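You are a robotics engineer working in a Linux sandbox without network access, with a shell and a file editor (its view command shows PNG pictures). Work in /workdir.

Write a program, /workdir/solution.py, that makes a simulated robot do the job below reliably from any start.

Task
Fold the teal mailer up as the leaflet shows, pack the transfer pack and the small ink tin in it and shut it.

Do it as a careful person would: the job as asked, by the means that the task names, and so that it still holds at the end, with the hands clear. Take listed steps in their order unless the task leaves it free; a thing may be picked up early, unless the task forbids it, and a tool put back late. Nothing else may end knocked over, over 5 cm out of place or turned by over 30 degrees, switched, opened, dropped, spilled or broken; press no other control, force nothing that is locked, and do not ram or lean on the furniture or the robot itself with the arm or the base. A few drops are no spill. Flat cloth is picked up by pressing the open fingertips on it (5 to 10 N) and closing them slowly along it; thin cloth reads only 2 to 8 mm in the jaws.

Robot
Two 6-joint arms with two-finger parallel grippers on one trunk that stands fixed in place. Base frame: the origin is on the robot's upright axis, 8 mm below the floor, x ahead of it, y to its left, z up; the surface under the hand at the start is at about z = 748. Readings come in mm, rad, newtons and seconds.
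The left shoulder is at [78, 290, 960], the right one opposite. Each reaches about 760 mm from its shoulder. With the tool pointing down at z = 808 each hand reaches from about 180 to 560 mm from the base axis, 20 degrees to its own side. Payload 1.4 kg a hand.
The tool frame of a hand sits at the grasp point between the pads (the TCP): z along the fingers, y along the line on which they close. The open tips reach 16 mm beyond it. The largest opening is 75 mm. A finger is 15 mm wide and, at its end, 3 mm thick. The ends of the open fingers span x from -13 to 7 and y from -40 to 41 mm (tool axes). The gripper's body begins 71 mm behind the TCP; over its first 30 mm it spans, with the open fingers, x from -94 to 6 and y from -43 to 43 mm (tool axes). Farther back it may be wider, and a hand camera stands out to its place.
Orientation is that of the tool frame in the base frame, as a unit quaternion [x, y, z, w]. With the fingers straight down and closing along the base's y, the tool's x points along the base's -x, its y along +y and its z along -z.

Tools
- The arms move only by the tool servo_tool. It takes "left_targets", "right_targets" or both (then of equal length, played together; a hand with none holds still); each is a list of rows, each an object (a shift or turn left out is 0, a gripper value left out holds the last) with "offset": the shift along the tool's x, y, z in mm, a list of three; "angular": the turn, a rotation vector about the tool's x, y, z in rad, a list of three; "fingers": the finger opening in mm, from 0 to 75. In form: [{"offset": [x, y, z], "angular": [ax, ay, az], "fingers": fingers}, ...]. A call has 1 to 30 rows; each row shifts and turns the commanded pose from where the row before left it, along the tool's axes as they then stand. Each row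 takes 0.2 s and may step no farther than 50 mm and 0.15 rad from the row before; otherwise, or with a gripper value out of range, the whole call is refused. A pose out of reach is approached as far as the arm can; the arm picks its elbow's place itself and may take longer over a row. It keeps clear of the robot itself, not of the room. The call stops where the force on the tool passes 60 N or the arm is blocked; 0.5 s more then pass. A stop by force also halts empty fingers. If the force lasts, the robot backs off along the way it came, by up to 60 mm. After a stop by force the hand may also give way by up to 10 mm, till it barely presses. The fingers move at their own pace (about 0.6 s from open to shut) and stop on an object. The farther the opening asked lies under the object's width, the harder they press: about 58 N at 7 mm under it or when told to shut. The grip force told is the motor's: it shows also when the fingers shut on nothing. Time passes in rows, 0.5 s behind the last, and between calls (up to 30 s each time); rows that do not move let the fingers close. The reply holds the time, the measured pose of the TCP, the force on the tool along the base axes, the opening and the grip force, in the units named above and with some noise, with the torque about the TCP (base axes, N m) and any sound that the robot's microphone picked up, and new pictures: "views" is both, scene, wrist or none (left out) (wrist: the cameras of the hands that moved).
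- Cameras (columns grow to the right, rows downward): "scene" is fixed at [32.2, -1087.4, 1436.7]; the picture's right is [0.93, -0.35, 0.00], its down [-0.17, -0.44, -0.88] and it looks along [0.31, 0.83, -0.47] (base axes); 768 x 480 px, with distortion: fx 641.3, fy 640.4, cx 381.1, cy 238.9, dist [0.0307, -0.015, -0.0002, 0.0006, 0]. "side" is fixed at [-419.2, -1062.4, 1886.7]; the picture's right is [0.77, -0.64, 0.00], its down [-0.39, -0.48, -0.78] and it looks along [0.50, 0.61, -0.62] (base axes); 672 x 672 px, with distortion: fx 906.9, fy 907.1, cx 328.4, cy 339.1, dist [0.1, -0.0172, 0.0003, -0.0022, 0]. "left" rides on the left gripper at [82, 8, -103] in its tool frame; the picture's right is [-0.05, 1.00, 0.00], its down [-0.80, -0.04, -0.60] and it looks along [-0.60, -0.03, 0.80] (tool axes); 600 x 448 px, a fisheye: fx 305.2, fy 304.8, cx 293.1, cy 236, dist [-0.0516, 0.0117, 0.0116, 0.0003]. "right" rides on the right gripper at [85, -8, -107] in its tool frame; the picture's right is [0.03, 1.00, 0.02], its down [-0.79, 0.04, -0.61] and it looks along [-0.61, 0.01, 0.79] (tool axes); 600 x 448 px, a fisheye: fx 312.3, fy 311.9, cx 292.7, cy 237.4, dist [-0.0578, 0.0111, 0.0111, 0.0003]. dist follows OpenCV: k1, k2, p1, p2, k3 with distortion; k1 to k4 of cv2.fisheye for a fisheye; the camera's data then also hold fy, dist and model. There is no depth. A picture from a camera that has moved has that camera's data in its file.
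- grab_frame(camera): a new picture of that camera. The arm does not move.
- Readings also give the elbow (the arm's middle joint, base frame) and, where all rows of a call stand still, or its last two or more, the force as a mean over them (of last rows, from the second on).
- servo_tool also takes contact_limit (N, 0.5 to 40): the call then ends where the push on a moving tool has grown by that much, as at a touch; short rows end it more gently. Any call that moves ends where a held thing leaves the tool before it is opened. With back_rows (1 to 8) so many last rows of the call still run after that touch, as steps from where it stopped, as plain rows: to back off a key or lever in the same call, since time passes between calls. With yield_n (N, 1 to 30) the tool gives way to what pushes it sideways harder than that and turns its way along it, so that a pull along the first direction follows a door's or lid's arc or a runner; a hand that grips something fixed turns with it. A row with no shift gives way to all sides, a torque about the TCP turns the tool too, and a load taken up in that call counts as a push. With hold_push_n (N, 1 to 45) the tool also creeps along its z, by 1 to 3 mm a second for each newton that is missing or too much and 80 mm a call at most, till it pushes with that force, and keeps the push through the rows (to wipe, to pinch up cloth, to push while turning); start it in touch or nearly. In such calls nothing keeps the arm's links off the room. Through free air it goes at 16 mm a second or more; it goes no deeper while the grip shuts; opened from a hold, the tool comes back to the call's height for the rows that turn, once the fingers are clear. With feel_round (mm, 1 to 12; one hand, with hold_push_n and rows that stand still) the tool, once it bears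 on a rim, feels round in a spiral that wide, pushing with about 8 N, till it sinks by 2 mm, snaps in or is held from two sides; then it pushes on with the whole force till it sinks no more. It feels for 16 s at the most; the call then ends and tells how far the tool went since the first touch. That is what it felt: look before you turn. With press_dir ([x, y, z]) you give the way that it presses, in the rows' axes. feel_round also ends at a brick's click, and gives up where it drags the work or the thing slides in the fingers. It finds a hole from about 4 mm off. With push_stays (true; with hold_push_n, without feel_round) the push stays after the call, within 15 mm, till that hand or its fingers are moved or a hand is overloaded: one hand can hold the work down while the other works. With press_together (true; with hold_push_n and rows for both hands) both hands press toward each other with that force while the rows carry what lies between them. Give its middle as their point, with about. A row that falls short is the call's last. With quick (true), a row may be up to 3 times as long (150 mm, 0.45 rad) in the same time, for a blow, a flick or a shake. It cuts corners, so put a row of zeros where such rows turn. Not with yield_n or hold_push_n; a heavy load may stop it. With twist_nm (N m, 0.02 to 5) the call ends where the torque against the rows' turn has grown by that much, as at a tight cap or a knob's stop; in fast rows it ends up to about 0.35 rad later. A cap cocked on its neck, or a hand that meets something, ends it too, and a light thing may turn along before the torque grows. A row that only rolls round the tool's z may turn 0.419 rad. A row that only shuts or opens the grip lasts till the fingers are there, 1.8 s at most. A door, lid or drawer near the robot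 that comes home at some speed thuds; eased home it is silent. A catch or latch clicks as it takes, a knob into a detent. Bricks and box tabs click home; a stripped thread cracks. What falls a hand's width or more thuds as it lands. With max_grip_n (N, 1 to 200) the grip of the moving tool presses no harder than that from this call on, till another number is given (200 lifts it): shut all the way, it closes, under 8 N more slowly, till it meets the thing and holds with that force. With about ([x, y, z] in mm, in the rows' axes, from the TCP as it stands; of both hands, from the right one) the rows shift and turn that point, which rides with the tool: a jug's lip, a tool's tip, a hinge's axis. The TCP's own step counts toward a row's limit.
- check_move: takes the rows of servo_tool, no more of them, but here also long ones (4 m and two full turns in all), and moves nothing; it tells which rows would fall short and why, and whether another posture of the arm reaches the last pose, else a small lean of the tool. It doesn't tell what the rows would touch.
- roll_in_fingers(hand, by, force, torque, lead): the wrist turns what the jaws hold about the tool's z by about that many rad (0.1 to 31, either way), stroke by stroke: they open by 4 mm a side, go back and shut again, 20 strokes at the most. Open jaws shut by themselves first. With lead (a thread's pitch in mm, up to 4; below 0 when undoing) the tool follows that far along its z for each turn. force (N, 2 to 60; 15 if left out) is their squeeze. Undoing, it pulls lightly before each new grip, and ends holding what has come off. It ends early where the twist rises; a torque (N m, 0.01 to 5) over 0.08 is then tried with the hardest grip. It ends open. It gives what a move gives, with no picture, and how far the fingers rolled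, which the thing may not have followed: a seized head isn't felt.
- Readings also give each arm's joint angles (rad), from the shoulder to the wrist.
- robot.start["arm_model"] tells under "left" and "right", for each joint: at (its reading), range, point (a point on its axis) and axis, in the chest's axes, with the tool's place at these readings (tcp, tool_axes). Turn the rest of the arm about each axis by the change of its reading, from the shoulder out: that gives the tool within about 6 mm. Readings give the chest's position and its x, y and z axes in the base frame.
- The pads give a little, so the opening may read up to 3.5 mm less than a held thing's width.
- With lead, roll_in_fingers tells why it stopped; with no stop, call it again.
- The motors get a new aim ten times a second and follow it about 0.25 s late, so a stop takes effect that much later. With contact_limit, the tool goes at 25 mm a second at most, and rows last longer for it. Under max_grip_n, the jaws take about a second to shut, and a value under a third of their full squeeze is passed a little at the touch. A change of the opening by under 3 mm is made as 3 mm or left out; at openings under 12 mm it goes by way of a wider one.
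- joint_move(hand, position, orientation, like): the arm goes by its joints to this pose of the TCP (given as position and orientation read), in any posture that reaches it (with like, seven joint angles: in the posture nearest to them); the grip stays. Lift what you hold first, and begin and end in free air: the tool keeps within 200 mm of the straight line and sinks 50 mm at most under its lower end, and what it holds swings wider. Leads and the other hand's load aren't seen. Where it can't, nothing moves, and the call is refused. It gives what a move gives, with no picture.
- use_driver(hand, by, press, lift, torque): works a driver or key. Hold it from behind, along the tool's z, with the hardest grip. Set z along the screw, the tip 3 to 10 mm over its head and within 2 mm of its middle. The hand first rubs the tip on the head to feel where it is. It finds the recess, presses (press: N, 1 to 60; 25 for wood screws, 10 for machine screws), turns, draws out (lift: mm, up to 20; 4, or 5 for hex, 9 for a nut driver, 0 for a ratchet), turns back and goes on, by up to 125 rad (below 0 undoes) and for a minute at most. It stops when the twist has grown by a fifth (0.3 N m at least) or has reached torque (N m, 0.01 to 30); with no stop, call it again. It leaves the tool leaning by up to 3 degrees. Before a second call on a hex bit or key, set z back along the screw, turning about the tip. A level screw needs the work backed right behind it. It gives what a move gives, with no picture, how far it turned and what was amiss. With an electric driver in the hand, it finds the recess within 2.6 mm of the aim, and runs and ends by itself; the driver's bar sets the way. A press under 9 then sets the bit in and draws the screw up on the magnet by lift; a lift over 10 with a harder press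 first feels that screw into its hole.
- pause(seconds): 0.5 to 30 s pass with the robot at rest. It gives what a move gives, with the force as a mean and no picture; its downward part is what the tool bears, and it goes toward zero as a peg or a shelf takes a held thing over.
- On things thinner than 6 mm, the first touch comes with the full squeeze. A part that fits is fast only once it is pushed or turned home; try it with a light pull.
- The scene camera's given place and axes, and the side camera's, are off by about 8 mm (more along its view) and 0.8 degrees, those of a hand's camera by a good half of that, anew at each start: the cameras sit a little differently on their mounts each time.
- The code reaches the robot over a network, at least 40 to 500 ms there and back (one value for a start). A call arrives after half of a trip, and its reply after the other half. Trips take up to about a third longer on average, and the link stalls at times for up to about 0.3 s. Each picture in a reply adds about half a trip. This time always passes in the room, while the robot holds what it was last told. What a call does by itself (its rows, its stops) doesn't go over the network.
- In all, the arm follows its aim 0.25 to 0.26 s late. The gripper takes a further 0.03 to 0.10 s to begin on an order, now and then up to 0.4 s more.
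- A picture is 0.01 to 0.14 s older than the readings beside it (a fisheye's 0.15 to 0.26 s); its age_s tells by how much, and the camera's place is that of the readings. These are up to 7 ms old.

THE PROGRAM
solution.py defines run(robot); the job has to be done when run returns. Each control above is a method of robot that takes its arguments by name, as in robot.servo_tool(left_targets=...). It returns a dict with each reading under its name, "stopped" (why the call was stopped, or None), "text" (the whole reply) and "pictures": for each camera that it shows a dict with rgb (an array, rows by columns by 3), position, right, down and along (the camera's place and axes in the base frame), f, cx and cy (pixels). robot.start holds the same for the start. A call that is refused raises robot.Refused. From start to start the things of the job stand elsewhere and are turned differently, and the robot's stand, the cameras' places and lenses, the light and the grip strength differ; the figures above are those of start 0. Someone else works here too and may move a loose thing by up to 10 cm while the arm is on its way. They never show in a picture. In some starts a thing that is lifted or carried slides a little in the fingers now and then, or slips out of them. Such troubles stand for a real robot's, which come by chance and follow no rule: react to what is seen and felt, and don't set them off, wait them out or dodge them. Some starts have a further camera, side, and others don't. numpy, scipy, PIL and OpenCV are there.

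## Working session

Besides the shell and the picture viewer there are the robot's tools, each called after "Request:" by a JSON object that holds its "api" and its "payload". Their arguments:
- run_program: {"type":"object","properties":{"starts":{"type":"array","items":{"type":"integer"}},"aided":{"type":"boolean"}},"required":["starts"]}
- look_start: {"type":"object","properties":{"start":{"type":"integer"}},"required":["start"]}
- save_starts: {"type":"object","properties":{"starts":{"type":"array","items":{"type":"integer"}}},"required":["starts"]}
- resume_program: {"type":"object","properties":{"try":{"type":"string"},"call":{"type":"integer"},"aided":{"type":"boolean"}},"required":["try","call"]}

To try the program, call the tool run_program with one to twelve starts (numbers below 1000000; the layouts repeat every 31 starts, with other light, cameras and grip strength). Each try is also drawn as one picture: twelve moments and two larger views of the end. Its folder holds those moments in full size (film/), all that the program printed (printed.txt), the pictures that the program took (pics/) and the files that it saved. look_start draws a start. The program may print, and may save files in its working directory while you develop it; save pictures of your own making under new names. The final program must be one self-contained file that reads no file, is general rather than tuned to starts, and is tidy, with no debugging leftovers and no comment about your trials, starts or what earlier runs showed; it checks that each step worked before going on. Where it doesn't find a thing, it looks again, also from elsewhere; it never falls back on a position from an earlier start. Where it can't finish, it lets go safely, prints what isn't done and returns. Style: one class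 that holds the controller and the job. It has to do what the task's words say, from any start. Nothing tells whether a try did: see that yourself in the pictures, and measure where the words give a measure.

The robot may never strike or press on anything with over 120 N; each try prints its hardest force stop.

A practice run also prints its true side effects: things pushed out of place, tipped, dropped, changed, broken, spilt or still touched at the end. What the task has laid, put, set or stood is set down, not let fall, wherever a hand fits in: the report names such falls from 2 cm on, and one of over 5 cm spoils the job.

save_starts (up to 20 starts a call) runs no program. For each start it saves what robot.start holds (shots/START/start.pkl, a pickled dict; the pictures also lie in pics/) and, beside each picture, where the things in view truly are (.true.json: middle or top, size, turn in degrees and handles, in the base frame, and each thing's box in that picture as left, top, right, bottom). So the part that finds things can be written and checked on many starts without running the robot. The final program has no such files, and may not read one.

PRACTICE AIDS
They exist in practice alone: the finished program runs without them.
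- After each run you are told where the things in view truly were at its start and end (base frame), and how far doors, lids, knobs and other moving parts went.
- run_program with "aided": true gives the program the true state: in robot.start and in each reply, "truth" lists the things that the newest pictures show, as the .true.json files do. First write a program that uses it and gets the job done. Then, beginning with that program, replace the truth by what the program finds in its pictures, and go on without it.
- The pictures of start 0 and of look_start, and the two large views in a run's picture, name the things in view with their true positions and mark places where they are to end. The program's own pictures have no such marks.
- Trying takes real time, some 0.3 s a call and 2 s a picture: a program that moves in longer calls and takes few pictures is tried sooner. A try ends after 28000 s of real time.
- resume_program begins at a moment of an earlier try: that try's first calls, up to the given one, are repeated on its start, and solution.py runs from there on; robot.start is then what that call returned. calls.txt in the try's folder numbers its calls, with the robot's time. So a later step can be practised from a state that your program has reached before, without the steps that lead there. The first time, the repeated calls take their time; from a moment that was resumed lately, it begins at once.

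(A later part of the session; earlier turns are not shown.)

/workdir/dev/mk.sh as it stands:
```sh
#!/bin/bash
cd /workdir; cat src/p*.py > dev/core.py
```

```bash
cd /workdir && ls && cat solution.py && wc -l src/*.py dev/*.py
```

```text
L
dev
pics
runs
shots
solution.py
src
start0
v
import sys; sys.path.insert(0,'/workdir/dev')
from lab import *
def run(robot):
    s=Lab(robot,'042*/e'); S=s.stance; R,L='right','left'
    s.raise_back(L); s.peek('b')
    s.lift_side(R); s.peek('l',show=False); s.roll_side(R); s.peek('r',show=False)
    s.withdraw(L); s.go(L,S(L,(215,0,100),aim(-90,25,-90),60)); s.peek('w',show=False)
    s.lift_side(L); s.peek('l',show=False); s.roll_side(L); s.peek('r',show=False)
    s.withdraw(L); s.withdraw(R); s.peek('open',('scene',L,R)); s.cheat(); s.save('o')
    if hasattr(s,'dry'):
        l=-38; A=lambda *a:s.astride(L,30,*a)
        s.go(R,s.on_wing(R,l,12,50,60),*[s.on_wing(R,l,12,o) for o in(50,8,0,0,0)])
        s.go(R,*[s.on_wing(R,a,12+a-l,press=4) for a in np.linspace(l,30,6)]); s.angles['lid']=30
        s.go(L,A(55,-45,35,50)); s.go(L,A(50,-10,35,50)); s.go(L,A(1,18,35,50)); s.go(L,A(1,35,0,20))
        s.go(L,s.astride(L,75,0,28,38,37))
   261 src/p1_geometry.py
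   182 src/p2_vision.py
   143 src/p3_motion.py
    89 src/p4_seeing.py
    21 src/p5_placing.py
   202 src/p6_folding.py
    29 dev/base.py
    11 dev/c1.py
    27 dev/c2.py
    28 dev/c3.py
    16 dev/c4.py
    28 dev/c5.py
    10 dev/c6.py
    31 dev/cam.py
    35 dev/chk.py
   898 dev/core.py
    63 dev/dry.py
    49 dev/exp.py
    61 dev/fit0.py
    52 dev/kin.py
    65 dev/lab.py
    19 dev/m1.py
     9 dev/r1.py
     9 dev/r2.py
    12 dev/r3.py
    16 dev/r4.py
    12 dev/tools_summary.py
    30 dev/x_crank.py
    22 dev/x_ear.py
    26 dev/x_front.py
    14 dev/x_front2.py
    13 dev/x_pry.py
    13 dev/x_zfold.py
  2496 total
```

```bash
cd /workdir && cat src/p1_geometry.py src/p3_motion.py
```

```text
"""Folds the teal mailer up, packs the transfer pack and the ink tin, and shuts it.

Lengths are in mm, forces in N. The mailer's frame has its origin in the middle
of the floor panel: x along the width, y toward the lid, z up.
"""
from collections import namedtuple

import cv2
import numpy as np
from scipy.optimize import least_squares
from scipy.spatial.transform import Rotation

DEG = np.pi / 180
HANDS = ("left", "right")
UP = np.array([0.0, 0.0, 1.0])


# ------------------------------------------------------------------ poses

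def rot(v):
    """Rotation matrix of a rotation vector."""
    v = np.asarray(v, float)
    a = np.sqrt(v @ v)
    if a < 1e-12:
        return np.eye(3)
    x, y, z = v / a
    k = np.array([[0, -z, y], [z, 0, -x], [-y, x, 0]])
    return np.eye(3) + np.sin(a) * k + (1 - np.cos(a)) * k @ k


def rotvec(r):
    v = np.array([r[2, 1] - r[1, 2], r[0, 2] - r[2, 0], r[1, 0] - r[0, 1]]) / 2
    s, c = np.sqrt(v @ v), (r[0, 0] + r[1, 1] + r[2, 2] - 1) / 2
    if s < 1e-3 and c < 0:
        return Rotation.from_matrix(r[:3, :3]).as_rotvec()
    return v * (np.arctan2(s, c) / s if s > 1e-12 else 1)


def pose(r=None, p=(0, 0, 0)):
    t = np.eye(4)
    if r is not None:
        t[:3, :3] = r
    t[:3, 3] = p
    return t


def shift(x=0, y=0, z=0):
    return pose(None, (x, y, z))


def twist(x):
    return pose(rot(x[:3]), x[3:6])


def flat_pose(x, y, z, yaw):
    return pose(rot([0, 0, yaw * DEG]), (x, y, z))


def yaw_of(t):
    return np.arctan2(t[1, 0], t[0, 0]) / DEG


def inv(t):
    return pose(t[:3, :3].T, -t[:3, :3].T @ t[:3, 3])


def apply(t, p):
    return np.asarray(p, float) @ t[:3, :3].T + t[:3, 3]


def unit(v):
    v = np.asarray(v, float)
    return v / np.maximum(np.linalg.norm(v, axis=-1, keepdims=True), 1e-12)


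def wrap(degrees):
    return (degrees + 180) % 360 - 180


def heading(degrees):
    return np.array([np.cos(degrees * DEG), np.sin(degrees * DEG), 0.0])


def apart(a, b):
    """How far two places of the mailer differ, at about its side walls."""
    return np.linalg.norm((a - b)[:2, 3]) + 100 * DEG * abs(wrap(yaw_of(a) - yaw_of(b)))


def blend(a, b, s):
    turn = rot(s * rotvec(a[:3, :3].T @ b[:3, :3]))
    return pose(a[:3, :3] @ turn, a[:3, 3] + s * (b[:3, 3] - a[:3, 3]))


def aim(camera_side, lean=0, lean_to=0):
    """Tool axes: fingers down, the camera toward one heading, the wrist leant toward another."""
    x = heading(camera_side)
    return rot(lean * DEG * heading(lean_to + 90)) @ np.array([x, np.cross(-UP, x), -UP]).T


# ------------------------------------------------------------------ the arms

JOINTS = [0, 1, 3, 4, 5, 6]
TIP = shift(z=16)                                   # from the TCP to the fingers' ends
STIFFNESS = np.array([80, 80, 80, 17, 17, 14]) * 1e3  # N mm per rad
FRICTION_LAG = np.array([0.003, 0.012, 0.006, 0.004, 0.006, 0.006])
LINK_MASS = np.array([1.4, 1.0, 0.47, 0.4, 0.6])
# An arm's errors: joint offsets (6), sag per N m (4), its mount (6), its camera's mount (6).
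ERROR_MEAN = np.r_[np.zeros(6), np.array([0.08, 0.1, 0.65, 0.8]) * DEG, np.zeros(12)]
ERROR_SPREAD = np.r_[[2 * DEG] * 6, np.array([0.07, 0.1, 0.2, 0.4]) * DEG,
                     np.array([0.4, 0.5, 0.01]) * DEG, [10.0, 8.0, 6.0], [0.3 * DEG] * 3, [2.5, 2.5, 5.0]]


def arm_chain(start, hand):
    m, chest = start["arm_model"][hand], np.array(start["chest position"])
    u, _, vt = np.linalg.svd(np.array(m["tool_axes"]).T)
    return {"at": np.array(m["at"])[JOINTS], "range": np.array(m["range"])[JOINTS],
            "point": np.array(m["point"])[JOINTS] + chest, "axis": unit(np.array(m["axis"])[JOINTS]),
            "tip": pose(u @ vt, np.array(m["tcp"]) + chest) @ TIP}


def forward(chain, q):
    """Pose of the fingertips, with a point on and the direction of each joint's axis."""
    r, p, points, axes = np.eye(3), np.zeros(3), [], []
    for axis, point, angle in zip(chain["axis"], chain["point"], q - chain["at"]):
        points.append(r @ point + p)
        axes.append(r @ axis)
        turn = rot(axis * angle)
        p, r = p + r @ (point - turn @ point), r @ turn
    return pose(r, p) @ chain["tip"], np.array(points), np.array(axes)


def inverse(chain, goal, q, steps=25):
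    """Joint angles near q for a fingertip pose, and by how much they miss it."""
    q = np.array(q, float)
    for _ in range(steps):
        t, points, axes = forward(chain, q)
        e = np.r_[goal[:3, 3] - t[:3, 3], 200 * rotvec(goal[:3, :3] @ t[:3, :3].T)]
        if e @ e < 2e-3:
            break
        j = np.r_[np.cross(axes, t[:3, 3] - points).T, 200 * axes.T]
        d = np.linalg.solve(j.T @ j + 10 * np.eye(6), j.T @ e)
        q += d * min(1, 0.5 / max(np.abs(d).max(), 1e-9))
        q[2] = max(q[2], 0.55)
    return q, np.sqrt(e @ e)


def joint_error(chain, errors, q):
    """How far the links stand from the motors' readings: offsets, and sag under their weight."""
    t, p, a = forward(chain, q)
    centres = np.array([(p[1] + p[2]) / 2, (p[2] + p[3]) / 2, (p[3] + p[4]) / 2, p[5], apply(t, [-44, 0, -116])])
    torque = [9.81e-3 * (LINK_MASS[j - 1:] @ (centres[j - 1:] - p[j])) @ [a[j][1], -a[j][0], 0] for j in range(1, 5)]
    return errors[:6] + np.r_[0, errors[6:10] * torque, 0]


def true_tip(chain, errors, q):
    return twist(errors[10:16]) @ forward(chain, q + joint_error(chain, errors, q))[0]


def finger_hull(side, opening):
    """Corners of one finger in the fingertips' frame."""
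    corners = [(7, 0, 0), (-7, 0, 0), (7, 4, 0), (-7, 4, 0), (10, 0, -82), (-60, 0, -82), (-50, 0, -58),
               (10, 22, -62), (10, 22, -82), (-60, 22, -82)]
    return np.array([(x, side * (y + opening / 2), z) for x, y, z in corners], float)


def arm_balls(chain, q):
    """Balls (x, y, z, radius) that cover an arm from the elbow to the root of the fingers."""
    t, p, a = forward(chain, q)
    body = [(x, y, -96, 24) for x in (-10, -44, -78) for y in (-28, 28)]
    body += [(-44, 0, -130, 33), (-44, 0, -165, 33), (-44, 0, -195, 35), (15, 0, -130, 12), (50, 0, -130, 12)]
    body = np.array(body + [(93, 0, -130, 24)], float)
    links = [(*(p[3] + s * (p[2] - p[3])), 40) for s in np.linspace(0, 1, 7)] + [(*p[4], 42)]
    return np.r_[links, np.c_[apply(t, body[:, :3]), body[:, 3]]]


# ------------------------------------------------------------------ the mailer

HALF_CARD = 1.5
FLOOR_X, FLOOR_Y = 103.2, 61.4
WALL, EAR_X, WING_X, LID = 63.0, 99.8, 92.0, 119.7


def die_line():
    """The blank's panels: name -> (parent, point on the crease, crease direction, outline)."""
    def both(half):
        return half + [(-x, y) for x, y in half[::-1]]

    panels = {
        "floor": (None, (0, 0), (1, 0), both([(103.2, -61.4), (103.2, 61.4)])),
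        "front": ("floor", (0, -61.4), (-1, 0), both([(99.8, -124.4), (99.8, -61.4)])),
        "back": ("floor", (0, 61.4), (1, 0), both([(99.8, 61.4), (99.8, 124.5)])),
        "lid": ("back", (0, 124.5), (1, 0), both([(92, 124.5), (92, 244.2)])),
        "tuck": ("lid", (0, 244.2), (1, 0), both([(88.5, 244.2), (88.5, 284), (84, 296), (72, 301)])),
    }
    ear = [(99.8, 64.5), (153, 64.5), (157, 68), (157, 106.5), (131, 120), (99.8, 122.5)]
    beside = {
        "outer": ("floor", 103.2, [(103.2, -61.4), (166.2, -61.4), (166.2, 61.4), (103.2, 61.4)]),
        "top": ("outer", 166.2, [(166.2, -58), (172.9, -58), (172.9, 58), (166.2, 58)]),
        "inner": ("top", 172.9, [(172.9, -58), (234, -55), (234, 55), (172.9, 58)]),
        "front ear": ("front", 99.8, [(x, -y) for x, y in ear[::-1]]),
        "back ear": ("back", 99.8, ear),
        "wing": ("lid", 92, [(92, 128), (105, 132), (118, 141.5), (132, 157), (146.5, 178), (146.5, 220), (92, 238)]),
    }
    for side, s in (("left", -1), ("right", 1)):
        for name, (parent, crease, outline) in beside.items():
            parent = f"{side} {parent}" if parent in beside else parent
            panels[f"{side} {name}"] = (parent, (s * crease, 0), (0, -s), [(s * x, y) for x, y in outline[::s]])
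    return {name: (parent, np.array([*point, 0.0]), np.array([*axis, 0.0]), np.array(outline, float))
            for name, (parent, point, axis, outline) in panels.items()}


PANELS = die_line()
FLAT = dict.fromkeys(PANELS, 0.0)


def panel_poses(floor, angles):
    """For each panel, the pose that takes it from the flat blank to where it stands."""
    poses = {"floor": floor}
    for name, (parent, point, axis, _) in PANELS.items():
        if parent:
            r = rot(axis * angles[name] * DEG)
            poses[name] = poses[parent] @ pose(r, point - r @ point)
    return poses


def placed(panel, point, angles):
    """Where a point of the flat blank gets to, in the mailer's frame, with some creases bent."""
    return apply(panel_poses(np.eye(4), {**FLAT, **angles})[panel], point)


def edge_samples(step=5.0):
    """Points along all panels' edges, in the flat blank: panel number, point, outward direction."""
    rows = []
    for k, (_, _, _, outline) in enumerate(PANELS.values()):
        for a, b in zip(outline, np.roll(outline, -1, 0)):
            length, t = np.linalg.norm(b - a), unit(b - a)
            if length > 10:
                rows += [(k, *(a + t * s), 0, t[1], -t[0], 0) for s in np.linspace(3, length - 3, int(length / step))]
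    rows = np.array(rows)
    notch = (np.abs(rows[:, 1]) < 13) & (rows[:, 2] < -120)
    tab = (np.abs(rows[:, 1]) > 233) & (np.abs(np.abs(rows[:, 2]) - 31.5) < 12)
    rows = rows[~notch & ~tab]
    return rows[:, 0].astype(int), rows[:, 1:4], rows[:, 4:7]


EDGE_PANEL, EDGE_POINT, EDGE_OUT = edge_samples()


def card_depth(poses, eye, points):
    """Where the rays from the eye through the points first meet card, as a share of the way."""
    depth = np.full(len(points), np.inf)
    for name, t in poses.items():
        outline = PANELS[name][3]
        o, d = apply(inv(t), eye), (points - eye) @ t[:3, :3]
        s = (np.sign(o[2]) * HALF_CARD - o[2]) / np.where(np.abs(d[:, 2]) < 1e-6, 1e-6, d[:, 2])
        hit = o[:2] + s[:, None] * d[:, :2]
        along = np.roll(outline, -1, 0) - outline
        out = np.c_[along[:, 1], -along[:, 0]]
        inside = (hit @ out.T <= (outline * out).sum(1)).all(1) & (s > 0)
        depth = np.where(inside, np.minimum(depth, s), depth)
    return depth


# ------------------------------------------------------------------ the job

Stance = namedtuple("Stance", "pose opening push")    # the fingertips' pose, the gap between them, their force
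SIDE = {"left": -1, "right": 1}
OTHER = {"left": "right", "right": "left"}
MOST_STRAIN = 0.155                                   # rad that a joint's aim may lie beyond its place
TABLE_Z, TABLE_Z_SPREAD = 742.0, 8.0
FRONT = flat_pose(0, 0, 0, -90)                       # the base frame, turned like the mailer at work


def pushing(stance, factor):
    return stance._replace(push=factor * stance.push)


def raised(stance, height):
    return Stance(shift(z=height) @ stance.pose, stance.opening, np.zeros(3))


def unpack(hand, stance):
    """A stance as numbers to go straight between: place, lean, the camera's heading, opening, push."""
    across = np.cross(-UP, stance.pose[:3, 2])
    lean = unit(across) * np.arctan2(np.linalg.norm(across), -stance.pose[2, 2])
    home = -140 * SIDE[hand]
    side = home + wrap(yaw_of(rot(-lean) @ stance.pose[:3, :3]) - home)
    return np.r_[stance.pose[:3, 3], lean, side, stance.opening, stance.push]


class MailerJob:
    """Drives both arms and does the job. A step that goes wrong raises RuntimeError."""

    def __init__(self, robot):
        self.robot = robot
        self.reply = robot.start
        self.chain = {hand: arm_chain(robot.start, hand) for hand in HANDS}
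        self.errors = {hand: ERROR_MEAN.copy() for hand in HANDS}
        self.mount = {hand: inv(self.read_pose(hand)) @ camera_pose(robot.start["pictures"][hand]) for hand in HANDS}
        self.command, self.aimed, self.lag, self.goal = {}, {}, {}, {}
        for hand in HANDS:
            self.take_over(hand)
        self.sightings, self.placements, self.fixed = [], [], {}
        self.floor = None
        self.angles = dict.fromkeys(PANELS, 0.0)

    # ---------------------------------------------------------- moving

    def read_pose(self, hand):
        turn = Rotation.from_quat(self.reply[f"{hand}_orientation"]).as_matrix()
        return pose(turn, self.reply[f"{hand}_position"]) @ TIP

    def joints(self, hand):
        return inverse(self.chain[hand], self.read_pose(hand), np.array(self.reply[f"{hand}_joint angles"])[JOINTS])[0]

    def tip(self, hand):
        return true_tip(self.chain[hand], self.errors[hand], self.joints(hand))

    def width(self, hand):
        return self.reply[f"{hand}_gripper_width"]

    def take_over(self, hand):
        """Goes on from where the arm has got to."""
        self.command[hand], self.aimed[hand], self.lag[hand] = self.read_pose(hand), self.joints(hand), np.zeros(6)
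        self.goal[hand] = Stance(self.tip(hand), self.width(hand), np.zeros(3))

    def stance(self, hand, point, tool, opening=0, finger=0, push=(0, 0, 0), frame=None):
        """A stance given for the right hand in the mailer's frame; the left hand gets its mirror image.

        With finger (1 or -1, along the tool's y) the point is that finger's tip, else the middle.
        """
        mirror = (self.floor if frame is None else frame) @ np.diag([SIDE[hand], 1, 1, 1])
        local = pose(tool, point) @ shift(y=-finger * opening / 2)
        return Stance(mirror @ local @ np.diag([1, SIDE[hand], 1, 1]), opening, mirror[:3, :3] @ push)

    def solve(self, hand, target, q):
        """The motor angles near q that truly put the fingertips at a pose; None if it is out of reach."""
        chain, errors = self.chain[hand], self.errors[hand]
        links, miss = inverse(chain, inv(twist(errors[10:16])) @ target, q + joint_error(chain, errors, q))
        q = links - joint_error(chain, errors, links - joint_error(chain, errors, links))
        within = (q > chain["range"][:, 0] + 0.03).all() and (q < chain["range"][:, 1] - 0.03).all()
        return q if miss < 1 and within else None

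    def plan(self, hand, stances):
        """The servo rows for a run of stances, allowing for the joints' friction and softness."""
        chain, q, lag, command = self.chain[hand], self.aimed[hand], self.lag[hand], self.command[hand]
        (_, opening, push), rows = self.goal[hand], []
        for stance, following in zip(stances, stances[1:] + stances[-1:]):
            before, q = q, self.solve(hand, stance.pose, q)
            if q is None:
                raise RuntimeError(f"the {hand} hand can't reach {stance.pose[:3, 3].round()}")
            tip, points, axes = forward(chain, q)
            give = np.cross(axes, tip[:3, 3] - points) / STIFFNESS[:, None]
            lag = np.clip(lag + 2 * (q - before) + 0.5 * give @ (stance.push - push), -FRICTION_LAG, FRICTION_LAG)
            strain = give @ stance.push
            strain *= MOST_STRAIN / max(np.abs(strain).max(), MOST_STRAIN)
            last, command, push = command, forward(chain, q + lag + strain)[0], stance.push
            step = TIP @ inv(last) @ command @ inv(TIP)
            rows.append({"offset": step[:3, 3].tolist(), "angular": rotvec(step).tolist()})
            change = abs(stance.opening - opening)
            if change >= 4 or (change > 0.5 and following.opening == stance.opening):
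                opening = rows[-1]["fingers"] = float(np.clip(stance.opening, 0, 75))
        return rows, (q, lag, command, stances[-1])

    def move(self, paths, step=35, **options):
        """Takes one or both hands through their stances, together and on straight lines."""
        dense = {hand: [self.goal[hand]] for hand in paths}
        for k in range(max(map(len, paths.values()))):
            legs = {hand: (dense[hand][-1], path[min(k, len(path) - 1)]) for hand, path in paths.items()}
            ends = {hand: [unpack(hand, stance) for stance in leg] for hand, leg in legs.items()}
            count = 1 + int(max(max(np.linalg.norm(d[:3]) / step, (np.linalg.norm(d[3:6]) + abs(d[6]) * DEG) / 0.125,
                                    abs(d[7]) / min(step, 20), np.linalg.norm(d[8:]) / 3)
                                for d in (b - a for a, b in ends.values())))
            for hand, (a, b) in ends.items():
                dense[hand] += [Stance(pose(rot(x[3:6]) @ aim(x[6]), x[:3]), x[7], x[8:])
                                for x in np.linspace(a, b, count + 1)[1:-1]] + [legs[hand][1]]
        plans = {hand: self.plan(hand, stances[1:]) for hand, stances in dense.items()}
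        for hand, (rows, state) in plans.items():
            self.aimed[hand], self.lag[hand], self.command[hand], self.goal[hand] = state
        for k in range(0, len(rows), 30):
            targets = {f"{hand}_targets": plan[0][k:k + 30] for hand, plan in plans.items()}
            self.reply = self.robot.servo_tool(**targets, **options)
            trouble = self.reply["stopped"] or [f"{key}: {why}" for key, why in self.reply.items() if "out of reach" in key]
            if trouble:
                for hand in paths:
                    self.take_over(hand)
                raise RuntimeError(f"a move was cut short ({trouble})")

    def go(self, hand, *stances, **options):
        self.move({hand: stances}, **options)

    def jump(self, hand, stance):
        """Goes to a stance in free air by the joints, which also makes the commanded pose known exactly."""
        q = self.solve(hand, stance.pose, self.aimed[hand])
        command = forward(self.chain[hand], q)[0]
        self.reply = self.robot.joint_move(hand=hand, position=(command @ inv(TIP))[:3, 3].tolist(),
                                           orientation=Rotation.from_matrix(command[:3, :3]).as_quat().tolist())
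        self.aimed[hand], self.lag[hand], self.command[hand] = q, np.zeros(6), command
        self.goal[hand] = stance._replace(opening=self.goal[hand].opening)

    def lookout(self, hand, turn=25):
        """High over the table, looking ahead and by so many degrees toward the other hand."""
        point = np.array([300, 60, 1000]) + 260 * heading(90 + turn)
        return self.stance(hand, point, aim(turn - 90, 12, turn - 90), frame=FRONT)
```

```bash
cd /workdir && cat src/p6_folding.py dev/lab.py
```

```text
    # ---------------------------------------------------------- bending card

    def hold(self, hand, spot, tool, press=20, other=None):
        """Presses the mailer on the table at a spot, while the other hand may go to a stance."""
        down = self.stance(hand, (*spot, 3), tool, push=-UP)
        self.let_go()
        self.move({hand: [raised(down, 75), raised(down, 12)], **({OTHER[hand]: [other]} if other else {})})
        self.go(hand, pushing(down, 0), pushing(down, press), step=12)

    def let_go(self):
        for hand in HANDS:
            if self.goal[hand].push.any():
                self.go(hand, pushing(self.goal[hand], 0), raised(self.goal[hand], 75))

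    def shortfall(self, hand):
        """The force that it takes to keep the fingertips as far from their goal as they are."""
        tip, points, axes = forward(self.chain[hand], self.aimed[hand])
        lever = np.cross(axes, tip[:3, 3] - points)
        return np.linalg.solve(lever.T @ (lever / STIFFNESS[:, None]), (self.goal[hand].pose - self.tip(hand))[:3, 3])

    def braced(self, hand, stances, step=14):
        """Moves a hand while the other, if it is pressing the mailer down, pushes back against it."""
        held = self.goal[OTHER[hand]]
        counter = [held._replace(push=np.r_[-0.7 * s.push[:2], held.push[2]]) for s in stances]
        self.move({hand: stances, **({OTHER[hand]: counter} if held.push[2] < 0 else {})}, step=step)

    def bend(self, hand, stance_at, stages, force=2.5, most=20.0):
        """Pushes a panel along a path, stage by stage, learning from the hand's lag how hard to push.

        The path's stances carry the direction of the push.
        """
        for a, b in zip(stages, stages[1:]):
            self.braced(hand, [pushing(stance_at(angle), force) for angle in ((a + b) / 2, b)])
            force = np.clip(force + self.shortfall(hand) @ stance_at(b).push + 0.7, 1, most)

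    def unbend(self, hand, stance_at, start, end):
        """Goes back along the path with the panel as it springs back."""
        force = np.linalg.norm(self.goal[hand].push)
        self.braced(hand, [pushing(stance_at(start + share * (end - start)), force * max(0, 0.8 - share))
                           for share in np.linspace(0.2, 1, 5)], 20)

    def pry(self, hand, edge_at, top, lean=8, grab=6):
        """Lifts a flat panel by one fingertip against its edge, far enough for its crease to keep a set."""
        def at(angle, out=0, rise=0, inward=0, down=0):
            point = edge_at(angle) + (out, 0, rise - 1.2)
            return self.stance(hand, point, rot([0, 6 * DEG, 0]) @ aim(-90, lean, -90), 60, -1, (-inward * grab / 6, 0, -down))

        self.go(hand, at(0, 4, 30))
        self.go(hand, at(0, 4, 3), at(0, 4, down=2), step=10)
        self.go(hand, *[at(0, inward=f, down=2) for f in (2, 4, 6)], at(0, inward=6, down=1),
                *[at(s * top, inward=f, down=d) for s, f, d in ((0.16, 6, 0), (0.33, 6, -1), (0.6, 5, 0), (1, 4, 2))],
                at(top, inward=3, down=2), at(0.6 * top), at(0.45 * top, 12), step=14)

    def turn_over(self, hand, on_flap, top, lean, grab=6):
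        """Lifts a flap at the blank's side and pushes it inward. on_flap(back from its edge, z, angle) is a point on it."""
        def at(angle):
            over, past = np.interp(angle, (70, 95), (0, 1)), max(angle - 90, 0) * DEG
            point = (1 - over) * (on_flap(0, -2, angle) - 14 * UP) + over * on_flap(14, -4, angle)
            tool = rot([0, np.interp(angle, (90, 150), (10, 22)) * DEG, 0]) @ aim(-90, lean, -90)
            return self.stance(hand, point, tool, np.interp(angle, (70, 130), (70, 25)), -1, (-np.cos(past), 0, -np.sin(past)))

        self.pry(hand, lambda angle: on_flap(0, 0, angle), 75, lean, grab)
        self.go(hand, pushing(at(17), 0))
        self.bend(hand, at, [a for a in (17, 50, 85, 120, 150, 177) if a < top] + [top], force=1.5)
        self.unbend(hand, at, top, top / 3)
        self.go(hand, raised(at(top / 3), 50))

    def crease(self, hand, flap):
        """Folds a wing or a back ear of the flat blank right over, so that it springs back to upright."""
        panel = f"right {flap}"
        edge, y, lean, spot, tool = {"wing": (146.5, 192, 30, (55, 160), aim(-60, 34, -35)),
                                     "back ear": (157, 88, 14, (40, 66), aim(-80, 24, -25))}[flap]
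        self.hold(OTHER[hand], spot, tool, other=self.stance(hand, (edge, y, 75), aim(-90, lean, -90), 60, -1))
        self.turn_over(hand, lambda back, z, angle: placed(panel, (edge - back, y, z), {panel: angle}), 178, lean)
        self.angles[f"{hand} {flap}"] = 90.0

    def lift_front(self, hand):
        """Raises the front wall a little by its ear."""
        ear = "right front ear"

        def at(angle, opening=0, out=0, bent=48):
            tool = rot([-angle * DEG, 0, 0]) @ rot([0, 42 * DEG, 0]) @ aim(-90, 12, -90)
            return self.stance(hand, placed(ear, (135 + out, -97, 0), {"front": angle, ear: bent}), tool, opening)

        self.hold(OTHER[hand], (20, -10), aim(-90, 25, 0), other=at(0, 40, 70))
        self.pry(hand, lambda angle: placed(ear, (157, -90, 0), {ear: angle}), 75)
        self.go(hand, at(0, 40, 35, 40), at(0, 40, 0, 40), at(0, 8), at(0), at(0), at(0))
        if self.width(hand) < 1:
            raise RuntimeError("the front wall's ear wasn't caught")
        self.go(hand, *[at(angle) for angle in (18, 36, 53, 53, 53, 40, 25)], at(25, 20), at(25, 20, 50))
        self.angles.update({"front": 25.0, f"{hand} front ear": 32.0})

    def push_front(self, hand, start, top):
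        """Pushes the front wall inward from one angle to another."""
        def at(angle, out=0):
            over, past = np.interp(angle, (70, 95), (0, 1)), max(angle - 90, 0) * DEG
            point = ((1 - over) * (placed("front", (22, -124.4, -2), {"front": angle}) - (0, out, 14))
                     + over * placed("front", (22, -111, -4), {"front": angle}))
            tool = rot([np.interp(angle, (90, 150), (10, 22)) * DEG, 0, 0]) @ aim(0, 42, 0)
            return self.stance(hand, point, tool, np.interp(angle, (70, 130), (70, 25)), 1, (0, np.cos(past), -np.sin(past)))

        self.go(hand, raised(at(start, 12), 70), pushing(at(start, 12), 0))
        self.bend(hand, at, [start - 7] + [a for a in (45, 65, 85, 105, 125, 145, 162, 177) if start < a < top] + [top])
        self.unbend(hand, at, top, 0.4 * top)
        self.go(hand, raised(at(0.4 * top, 5), 70))
        self.angles["front"] = 0.5 * top

    def flatten_ear(self, hand):
        """Straightens the ear by which the front wall was lifted; bent, it would prop the wall up."""
        def at(wall, ear, off=0):
            point = placed("right front ear", (146, -85, 4 + off), {"front": wall, "right front ear": ear})
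            return self.stance(hand, point, aim(-90, 5, 0))

        self.go(hand, raised(at(50, 30, 20), 50), at(50, 30, 20))
        self.go(hand, at(48, 15), at(45, 0), at(42, -12), at(50, 30, 20), step=10)
        self.go(hand, raised(at(50, 30, 20), 50))

    def turn_ear(self, hand, start, end):
        """Turns a front ear on the standing wall, pinched from above. The wrist needs two goes for all the way."""
        ear = "right front ear"

        def at(angle, opening=0):
            point = placed(ear, (141, -95, 0), {"front": 88, ear: angle})
            return self.stance(hand, point, rot([2 * DEG, 0, 0]) @ aim(angle - 180 * (end > 90)), opening)

        rest = 0.56 * end - 6
        self.hold(OTHER[hand], (52, 25), aim(-80, 34, -5), other=raised(at(start, 40), 60))
        self.go(hand, at(start, 40), at(start, 8), at(start), at(start), at(start))
        self.go(hand, *[at(angle) for angle in np.linspace(start, end, 8)], at(end), at(end))
        self.go(hand, *[at(angle) for angle in np.linspace(end, rest, 5)], at(rest, 20), raised(at(rest, 20), 60))
        self.angles[f"{hand} front ear"] = rest

    def back_ear(self, hand, angle, lean, opening=0, out=0, press=0):
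        """The stance that pinches an upright back ear, with the back wall at an angle."""
        tool = aim(-90, lean, -90)
        point = placed("right back ear", (134, 90, 0), {"back": angle, "right back ear": 90}) - out * tool[:, 2]
        return self.stance(hand, point, tool, opening, push=-press * UP)

    def lay_lid_back(self, hand, start, end):
        """Bends the lid back on the held back wall, which takes the wings out of the hands' way."""
        def at(angle, force=0):
            tilt = (self.angles["back"] + angle) * DEG
            point = placed("lid", (15, 205, 3), {"back": self.angles["back"], "lid": angle})
            return self.stance(hand, point, aim(-85, 38, -70), push=(0, force * np.sin(tilt), -force * np.cos(tilt)))

        clear = self.stance(hand, (50, 30, 135), aim(-85, 38, -70))
        self.go(hand, clear, at(start + 10))
        self.go(hand, at(start - 25, 2.5), at(end, 3.5), at(end, 3.5), at(end / 2), step=14)
        self.angles["lid"] = end / 2
        self.go(hand, clear)

    def raise_back(self, hand):
        """Raises the back wall by its ears, hand over hand. The given hand is left holding it upright."""
        first, half = OTHER[hand], 44
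        self.let_go()
        self.move({first: [self.back_ear(first, 0, 3, 50, 70)], hand: [self.back_ear(hand, half, 25, 0, 90)]})
        self.go(first, *[self.back_ear(first, 0, 3, opening) for opening in (50, 8, 0, 0, 0)])
        self.go(first, *[self.back_ear(first, a, 3 + a, press=2) for a in np.linspace(0, half, 4)])
        self.angles["back"] = half
        self.lay_lid_back(hand, 0, -56)
        self.go(hand, self.back_ear(hand, half, 3, 50, 70), *[self.back_ear(hand, half, 3, opening) for opening in (50, 8, 0, 0, 0)])
        self.go(first, *[self.back_ear(first, half, 3 + half, opening) for opening in (0, 40)], self.back_ear(first, half, 35, 40, 100))
        self.go(hand, *[self.back_ear(hand, a, 3 + a - half, press=a / 8 - 2) for a in np.linspace(half, 91, 5)])
        self.angles["back"] = 90.0
        self.lay_lid_back(first, -25, -75)

    def lift_side(self, hand):
        def on_flap(back, z, angle):
            return placed("right inner", (234 - back, 8, z), {"right outer": angle / 2, "right top": angle / 4, "right inner": angle / 4})

        self.turn_over(hand, on_flap, 140, 25, grab=4.5)

    def roll_side(self, hand):
        """Rolls a side wall over the ears with the open fingers astride it, and squeezes it till its tabs click."""
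        def at(x, z, lean, opening, inward=0, down=0):
            tool = rot([0, lean * DEG, 0]) @ aim(-90, 38, -90)
            return self.stance(hand, (x, (16 - z) / 3, z), tool, opening, -1, (-inward, 0, -down))

        self.go(hand, at(270, 100, 40, 50), at(270, 22, 40, 50))
        self.braced(hand, [at(215, 28, 40, 50), at(170, 50, 40, 50, 1.5), at(130, 50, 40, 50, 3, 1), at(106, 46, 40, 50, 5, 3)])
        self.braced(hand, [at(106, 42, 20, 45, 4, 5), at(106, 34, 0, 36, 2, 5), at(106, 22, 0, 20, 1, 4)], 8)
        self.braced(hand, [at(100, 18, 0, 0, 0, 4)] * 4, 8)
        self.angles.update({f"{hand} {part}": 90.0 for part in ("outer", "top", "inner")})

    def withdraw(self, hand, opening=30, by=90):
        """Opens the fingers and draws them back along their length."""
        eased = pushing(self.goal[hand], 0)
        self.go(hand, eased, eased._replace(opening=opening), Stance(eased.pose @ shift(-0.15 * by, 0, -by), opening, eased.push))

    # ---------------------------------------------------------- shutting

    def on_wing(self, hand, lid, lean, opening=0, out=0, press=0):
        tool = aim(-90, lean, -90)
        point = placed("right wing", (124, 200, 0), {"back": 90, "lid": lid, "right wing": 90}) - out * tool[:, 2]
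        return self.stance(hand, point, tool, opening, push=-press * UP)

    def astride(self, hand, lid, gap, depth, lean, opening, inward=0, down=0):
        """Open fingers over the tuck flap's crease: the far tip's gap to the lid and its depth from the crease."""
        turn = rot([lid * DEG, 0, 0])
        point = placed("lid", (-10, 244.2 - depth, -2 - gap), {"back": 90, "lid": lid})
        return self.stance(hand, point, turn @ rot([-lean * DEG, 0, 0]) @ aim(0, 38, 0), opening, -1, turn @ (0, -inward, -down))
import os,pickle,time,glob,traceback
os.system('/workdir/dev/mk.sh')
from core import *
np.set_printoptions(suppress=True,linewidth=200,precision=1)
NAMES={'back':'back wall','front':'front wall','lid':'lid','tuck':'tuck flap'}; SH={'back':'B','front':'F','lid':'lid','tuck':'tuck'}
for sd in HANDS:
    for n,t,k in(('back ear','back ear','be'),('front ear','front ear','fe'),('outer','outer wall','o'),('top','wall top','t'),('inner','inner wall','i'),('wing','lid wing','w')):
        NAMES[f'{sd} {n}']=f'{sd} {t}'; SH[f'{sd} {n}']=sd[0].upper()+k
KEYS=set(pickle.load(open('/workdir/shots/8/start.pkl','rb')))|{'truth','stopped','text','pictures'}
class Spy:
    def __init__(s,robot,lab): s._r=robot; s.lab=lab; s.start=robot.start; s.Refused=robot.Refused
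    def __getattr__(s,n):
        f=getattr(s._r,n)
        def g(**k):
            s.lab.calls+=1; r=f(**k)
            if 'truth' in r and r.get('pictures'): s.lab.truth.update({t['name']:t for t in r['truth']})
            for key in r:
                if key not in KEYS: s.lab.log('   KEY',key,r[key])
            return r
        return g
class Lab(MailerJob):
    def __init__(s,robot,resume=None):
        s.logf=open('log.txt','w'); s.shots=[]; s.calls=0; s.truth={}; s.t0=time.time()
        if resume:
            s.__dict__.update(pickle.load(open(glob.glob(f'/workdir/runs/{resume}.pkl')[0],'rb'))); s.robot=Spy(robot,s)
            s.goal={h:g._replace(push=g.push*np.ones(3)) for h,g in s.goal.items()}
        else: super().__init__(Spy(robot,s))
    def log(s,*a): print(*a,file=s.logf,flush=True)
    def save(s,name):
        pickle.dump({k:v for k,v in s.__dict__.items() if k not in('robot','logf','shots','t0','auto','show','nmove','zoom')},open(name+'.pkl','wb')); s.log('SAVED',name,'call',s.calls,'clock',s.reply['clock'],'real',round(time.time()-s.t0))
    last={}; auto=None; zoom=0; show=(); nmove=0
    def move(s,*a,**k):
        try: super().move(*a,**k)
        finally:
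            if s.auto:
                f=[f for f in traceback.extract_stack() if f.name not in('move','go')][-1]; s.nmove+=1
                s.peek(f'{s.nmove} {f.name}',s.auto,show=s.show=='all' or s.nmove in s.show)
    def own(s,h): return apply(inv(s.floor),s.tip(h)[:3,3])*[SIDE[h],1,1]
    def true_floor(s):
        m=s.truth['teal mailer']; return flat_pose(*m['centre'],m['yaw'])
    def anchor(s): s.world=s.floor@inv(s.true_floor())
    def cheat(s):
        z=s.floor[2,3]; s.floor=s.world@s.true_floor(); s.floor[2,3]=z
        s.angles.update({k:s.truth['teal mailer '+n]['now'] for k,n in NAMES.items() if 'teal mailer '+n in s.truth})
    def shot(s,im,tag):
        im=cv2.resize(im,(480,360),interpolation=cv2.INTER_AREA); cv2.putText(im,tag,(5,20),0,.6,(0,0,255),2); s.shots.append(im)
        S=s.shots+[s.shots[0]*0]*(-len(s.shots)%4); cv2.imwrite('m.png',np.vstack([np.hstack(S[i:i+4]) for i in range(0,len(S),4)]))
    def peek(s,tag,cams=('scene',),show=True):
        T={}
        for c in cams:
            r=s.robot.grab_frame(camera=c); T.update({t['name']:t for t in r.get('truth',[])}); p=r['pictures'][c]; im=p['rgb'][...,::-1]
            if c in('scene','side'):
                u=project(p,apply(s.floor,[0,30,80]),camera_pose(p)); w=520*p['f']/np.linalg.norm(s.floor[:3,3]-p['position'])
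                im=cv2.warpAffine(im,np.array([[w/480,0,u[0]-w/2],[0,w/480,u[1]-w*3/8]]),(480,360),flags=cv2.INTER_CUBIC|cv2.WARP_INVERSE_MAP)
            elif s.zoom:
                u=project(p,apply(s.read_pose(c),[0,0,0]),camera_pose(p)); w=s.zoom
                im=cv2.warpAffine(im,np.array([[w/480,0,u[0]-w/2],[0,w/480,u[1]-w*3/8]]),(480,360),flags=cv2.INTER_CUBIC|cv2.WARP_INVERSE_MAP)
            if show: s.shot(im,tag)
        a=' '.join(f"{SH[k]}={T['teal mailer '+n]['now']:.0f}" for k,n in NAMES.items() if 'teal mailer '+n in T and abs(T['teal mailer '+n]['now']-s.last.get(k,0))>1.6 and not s.last.update({k:T['teal mailer '+n]['now']}))
        m=T.get('teal mailer'); mm=''
        if m and hasattr(s,'world'):
            d=inv(s.floor)@s.world@s.true_floor(); mm=f"box{d[:3,3].round().astype(int)} yaw{yaw_of(d):.0f} tilt{m['tilt']}"
        s.log(tag,'|',a,'|',mm,*[f"{h[0]}{s.own(h).round().astype(int)} e{(s.floor[:3,:3].T@(s.tip(h)-s.goal[h].pose)[:3,3]*[SIDE[h],1,1]).round().astype(int)} f{(s.floor[:3,:3].T@s.reply[h+'_contact_force']*[SIDE[h],1,1]).round().astype(int)} w{s.width(h):.0f}" for h in HANDS if s.own(h)[2]<280])
def on(name,p,**a):
    A=dict.fromkeys(PANELS,0.); A.update({k.replace('_',' '):v for k,v in a.items()}); return apply(panel_poses(np.eye(4),A)[name],p)
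```

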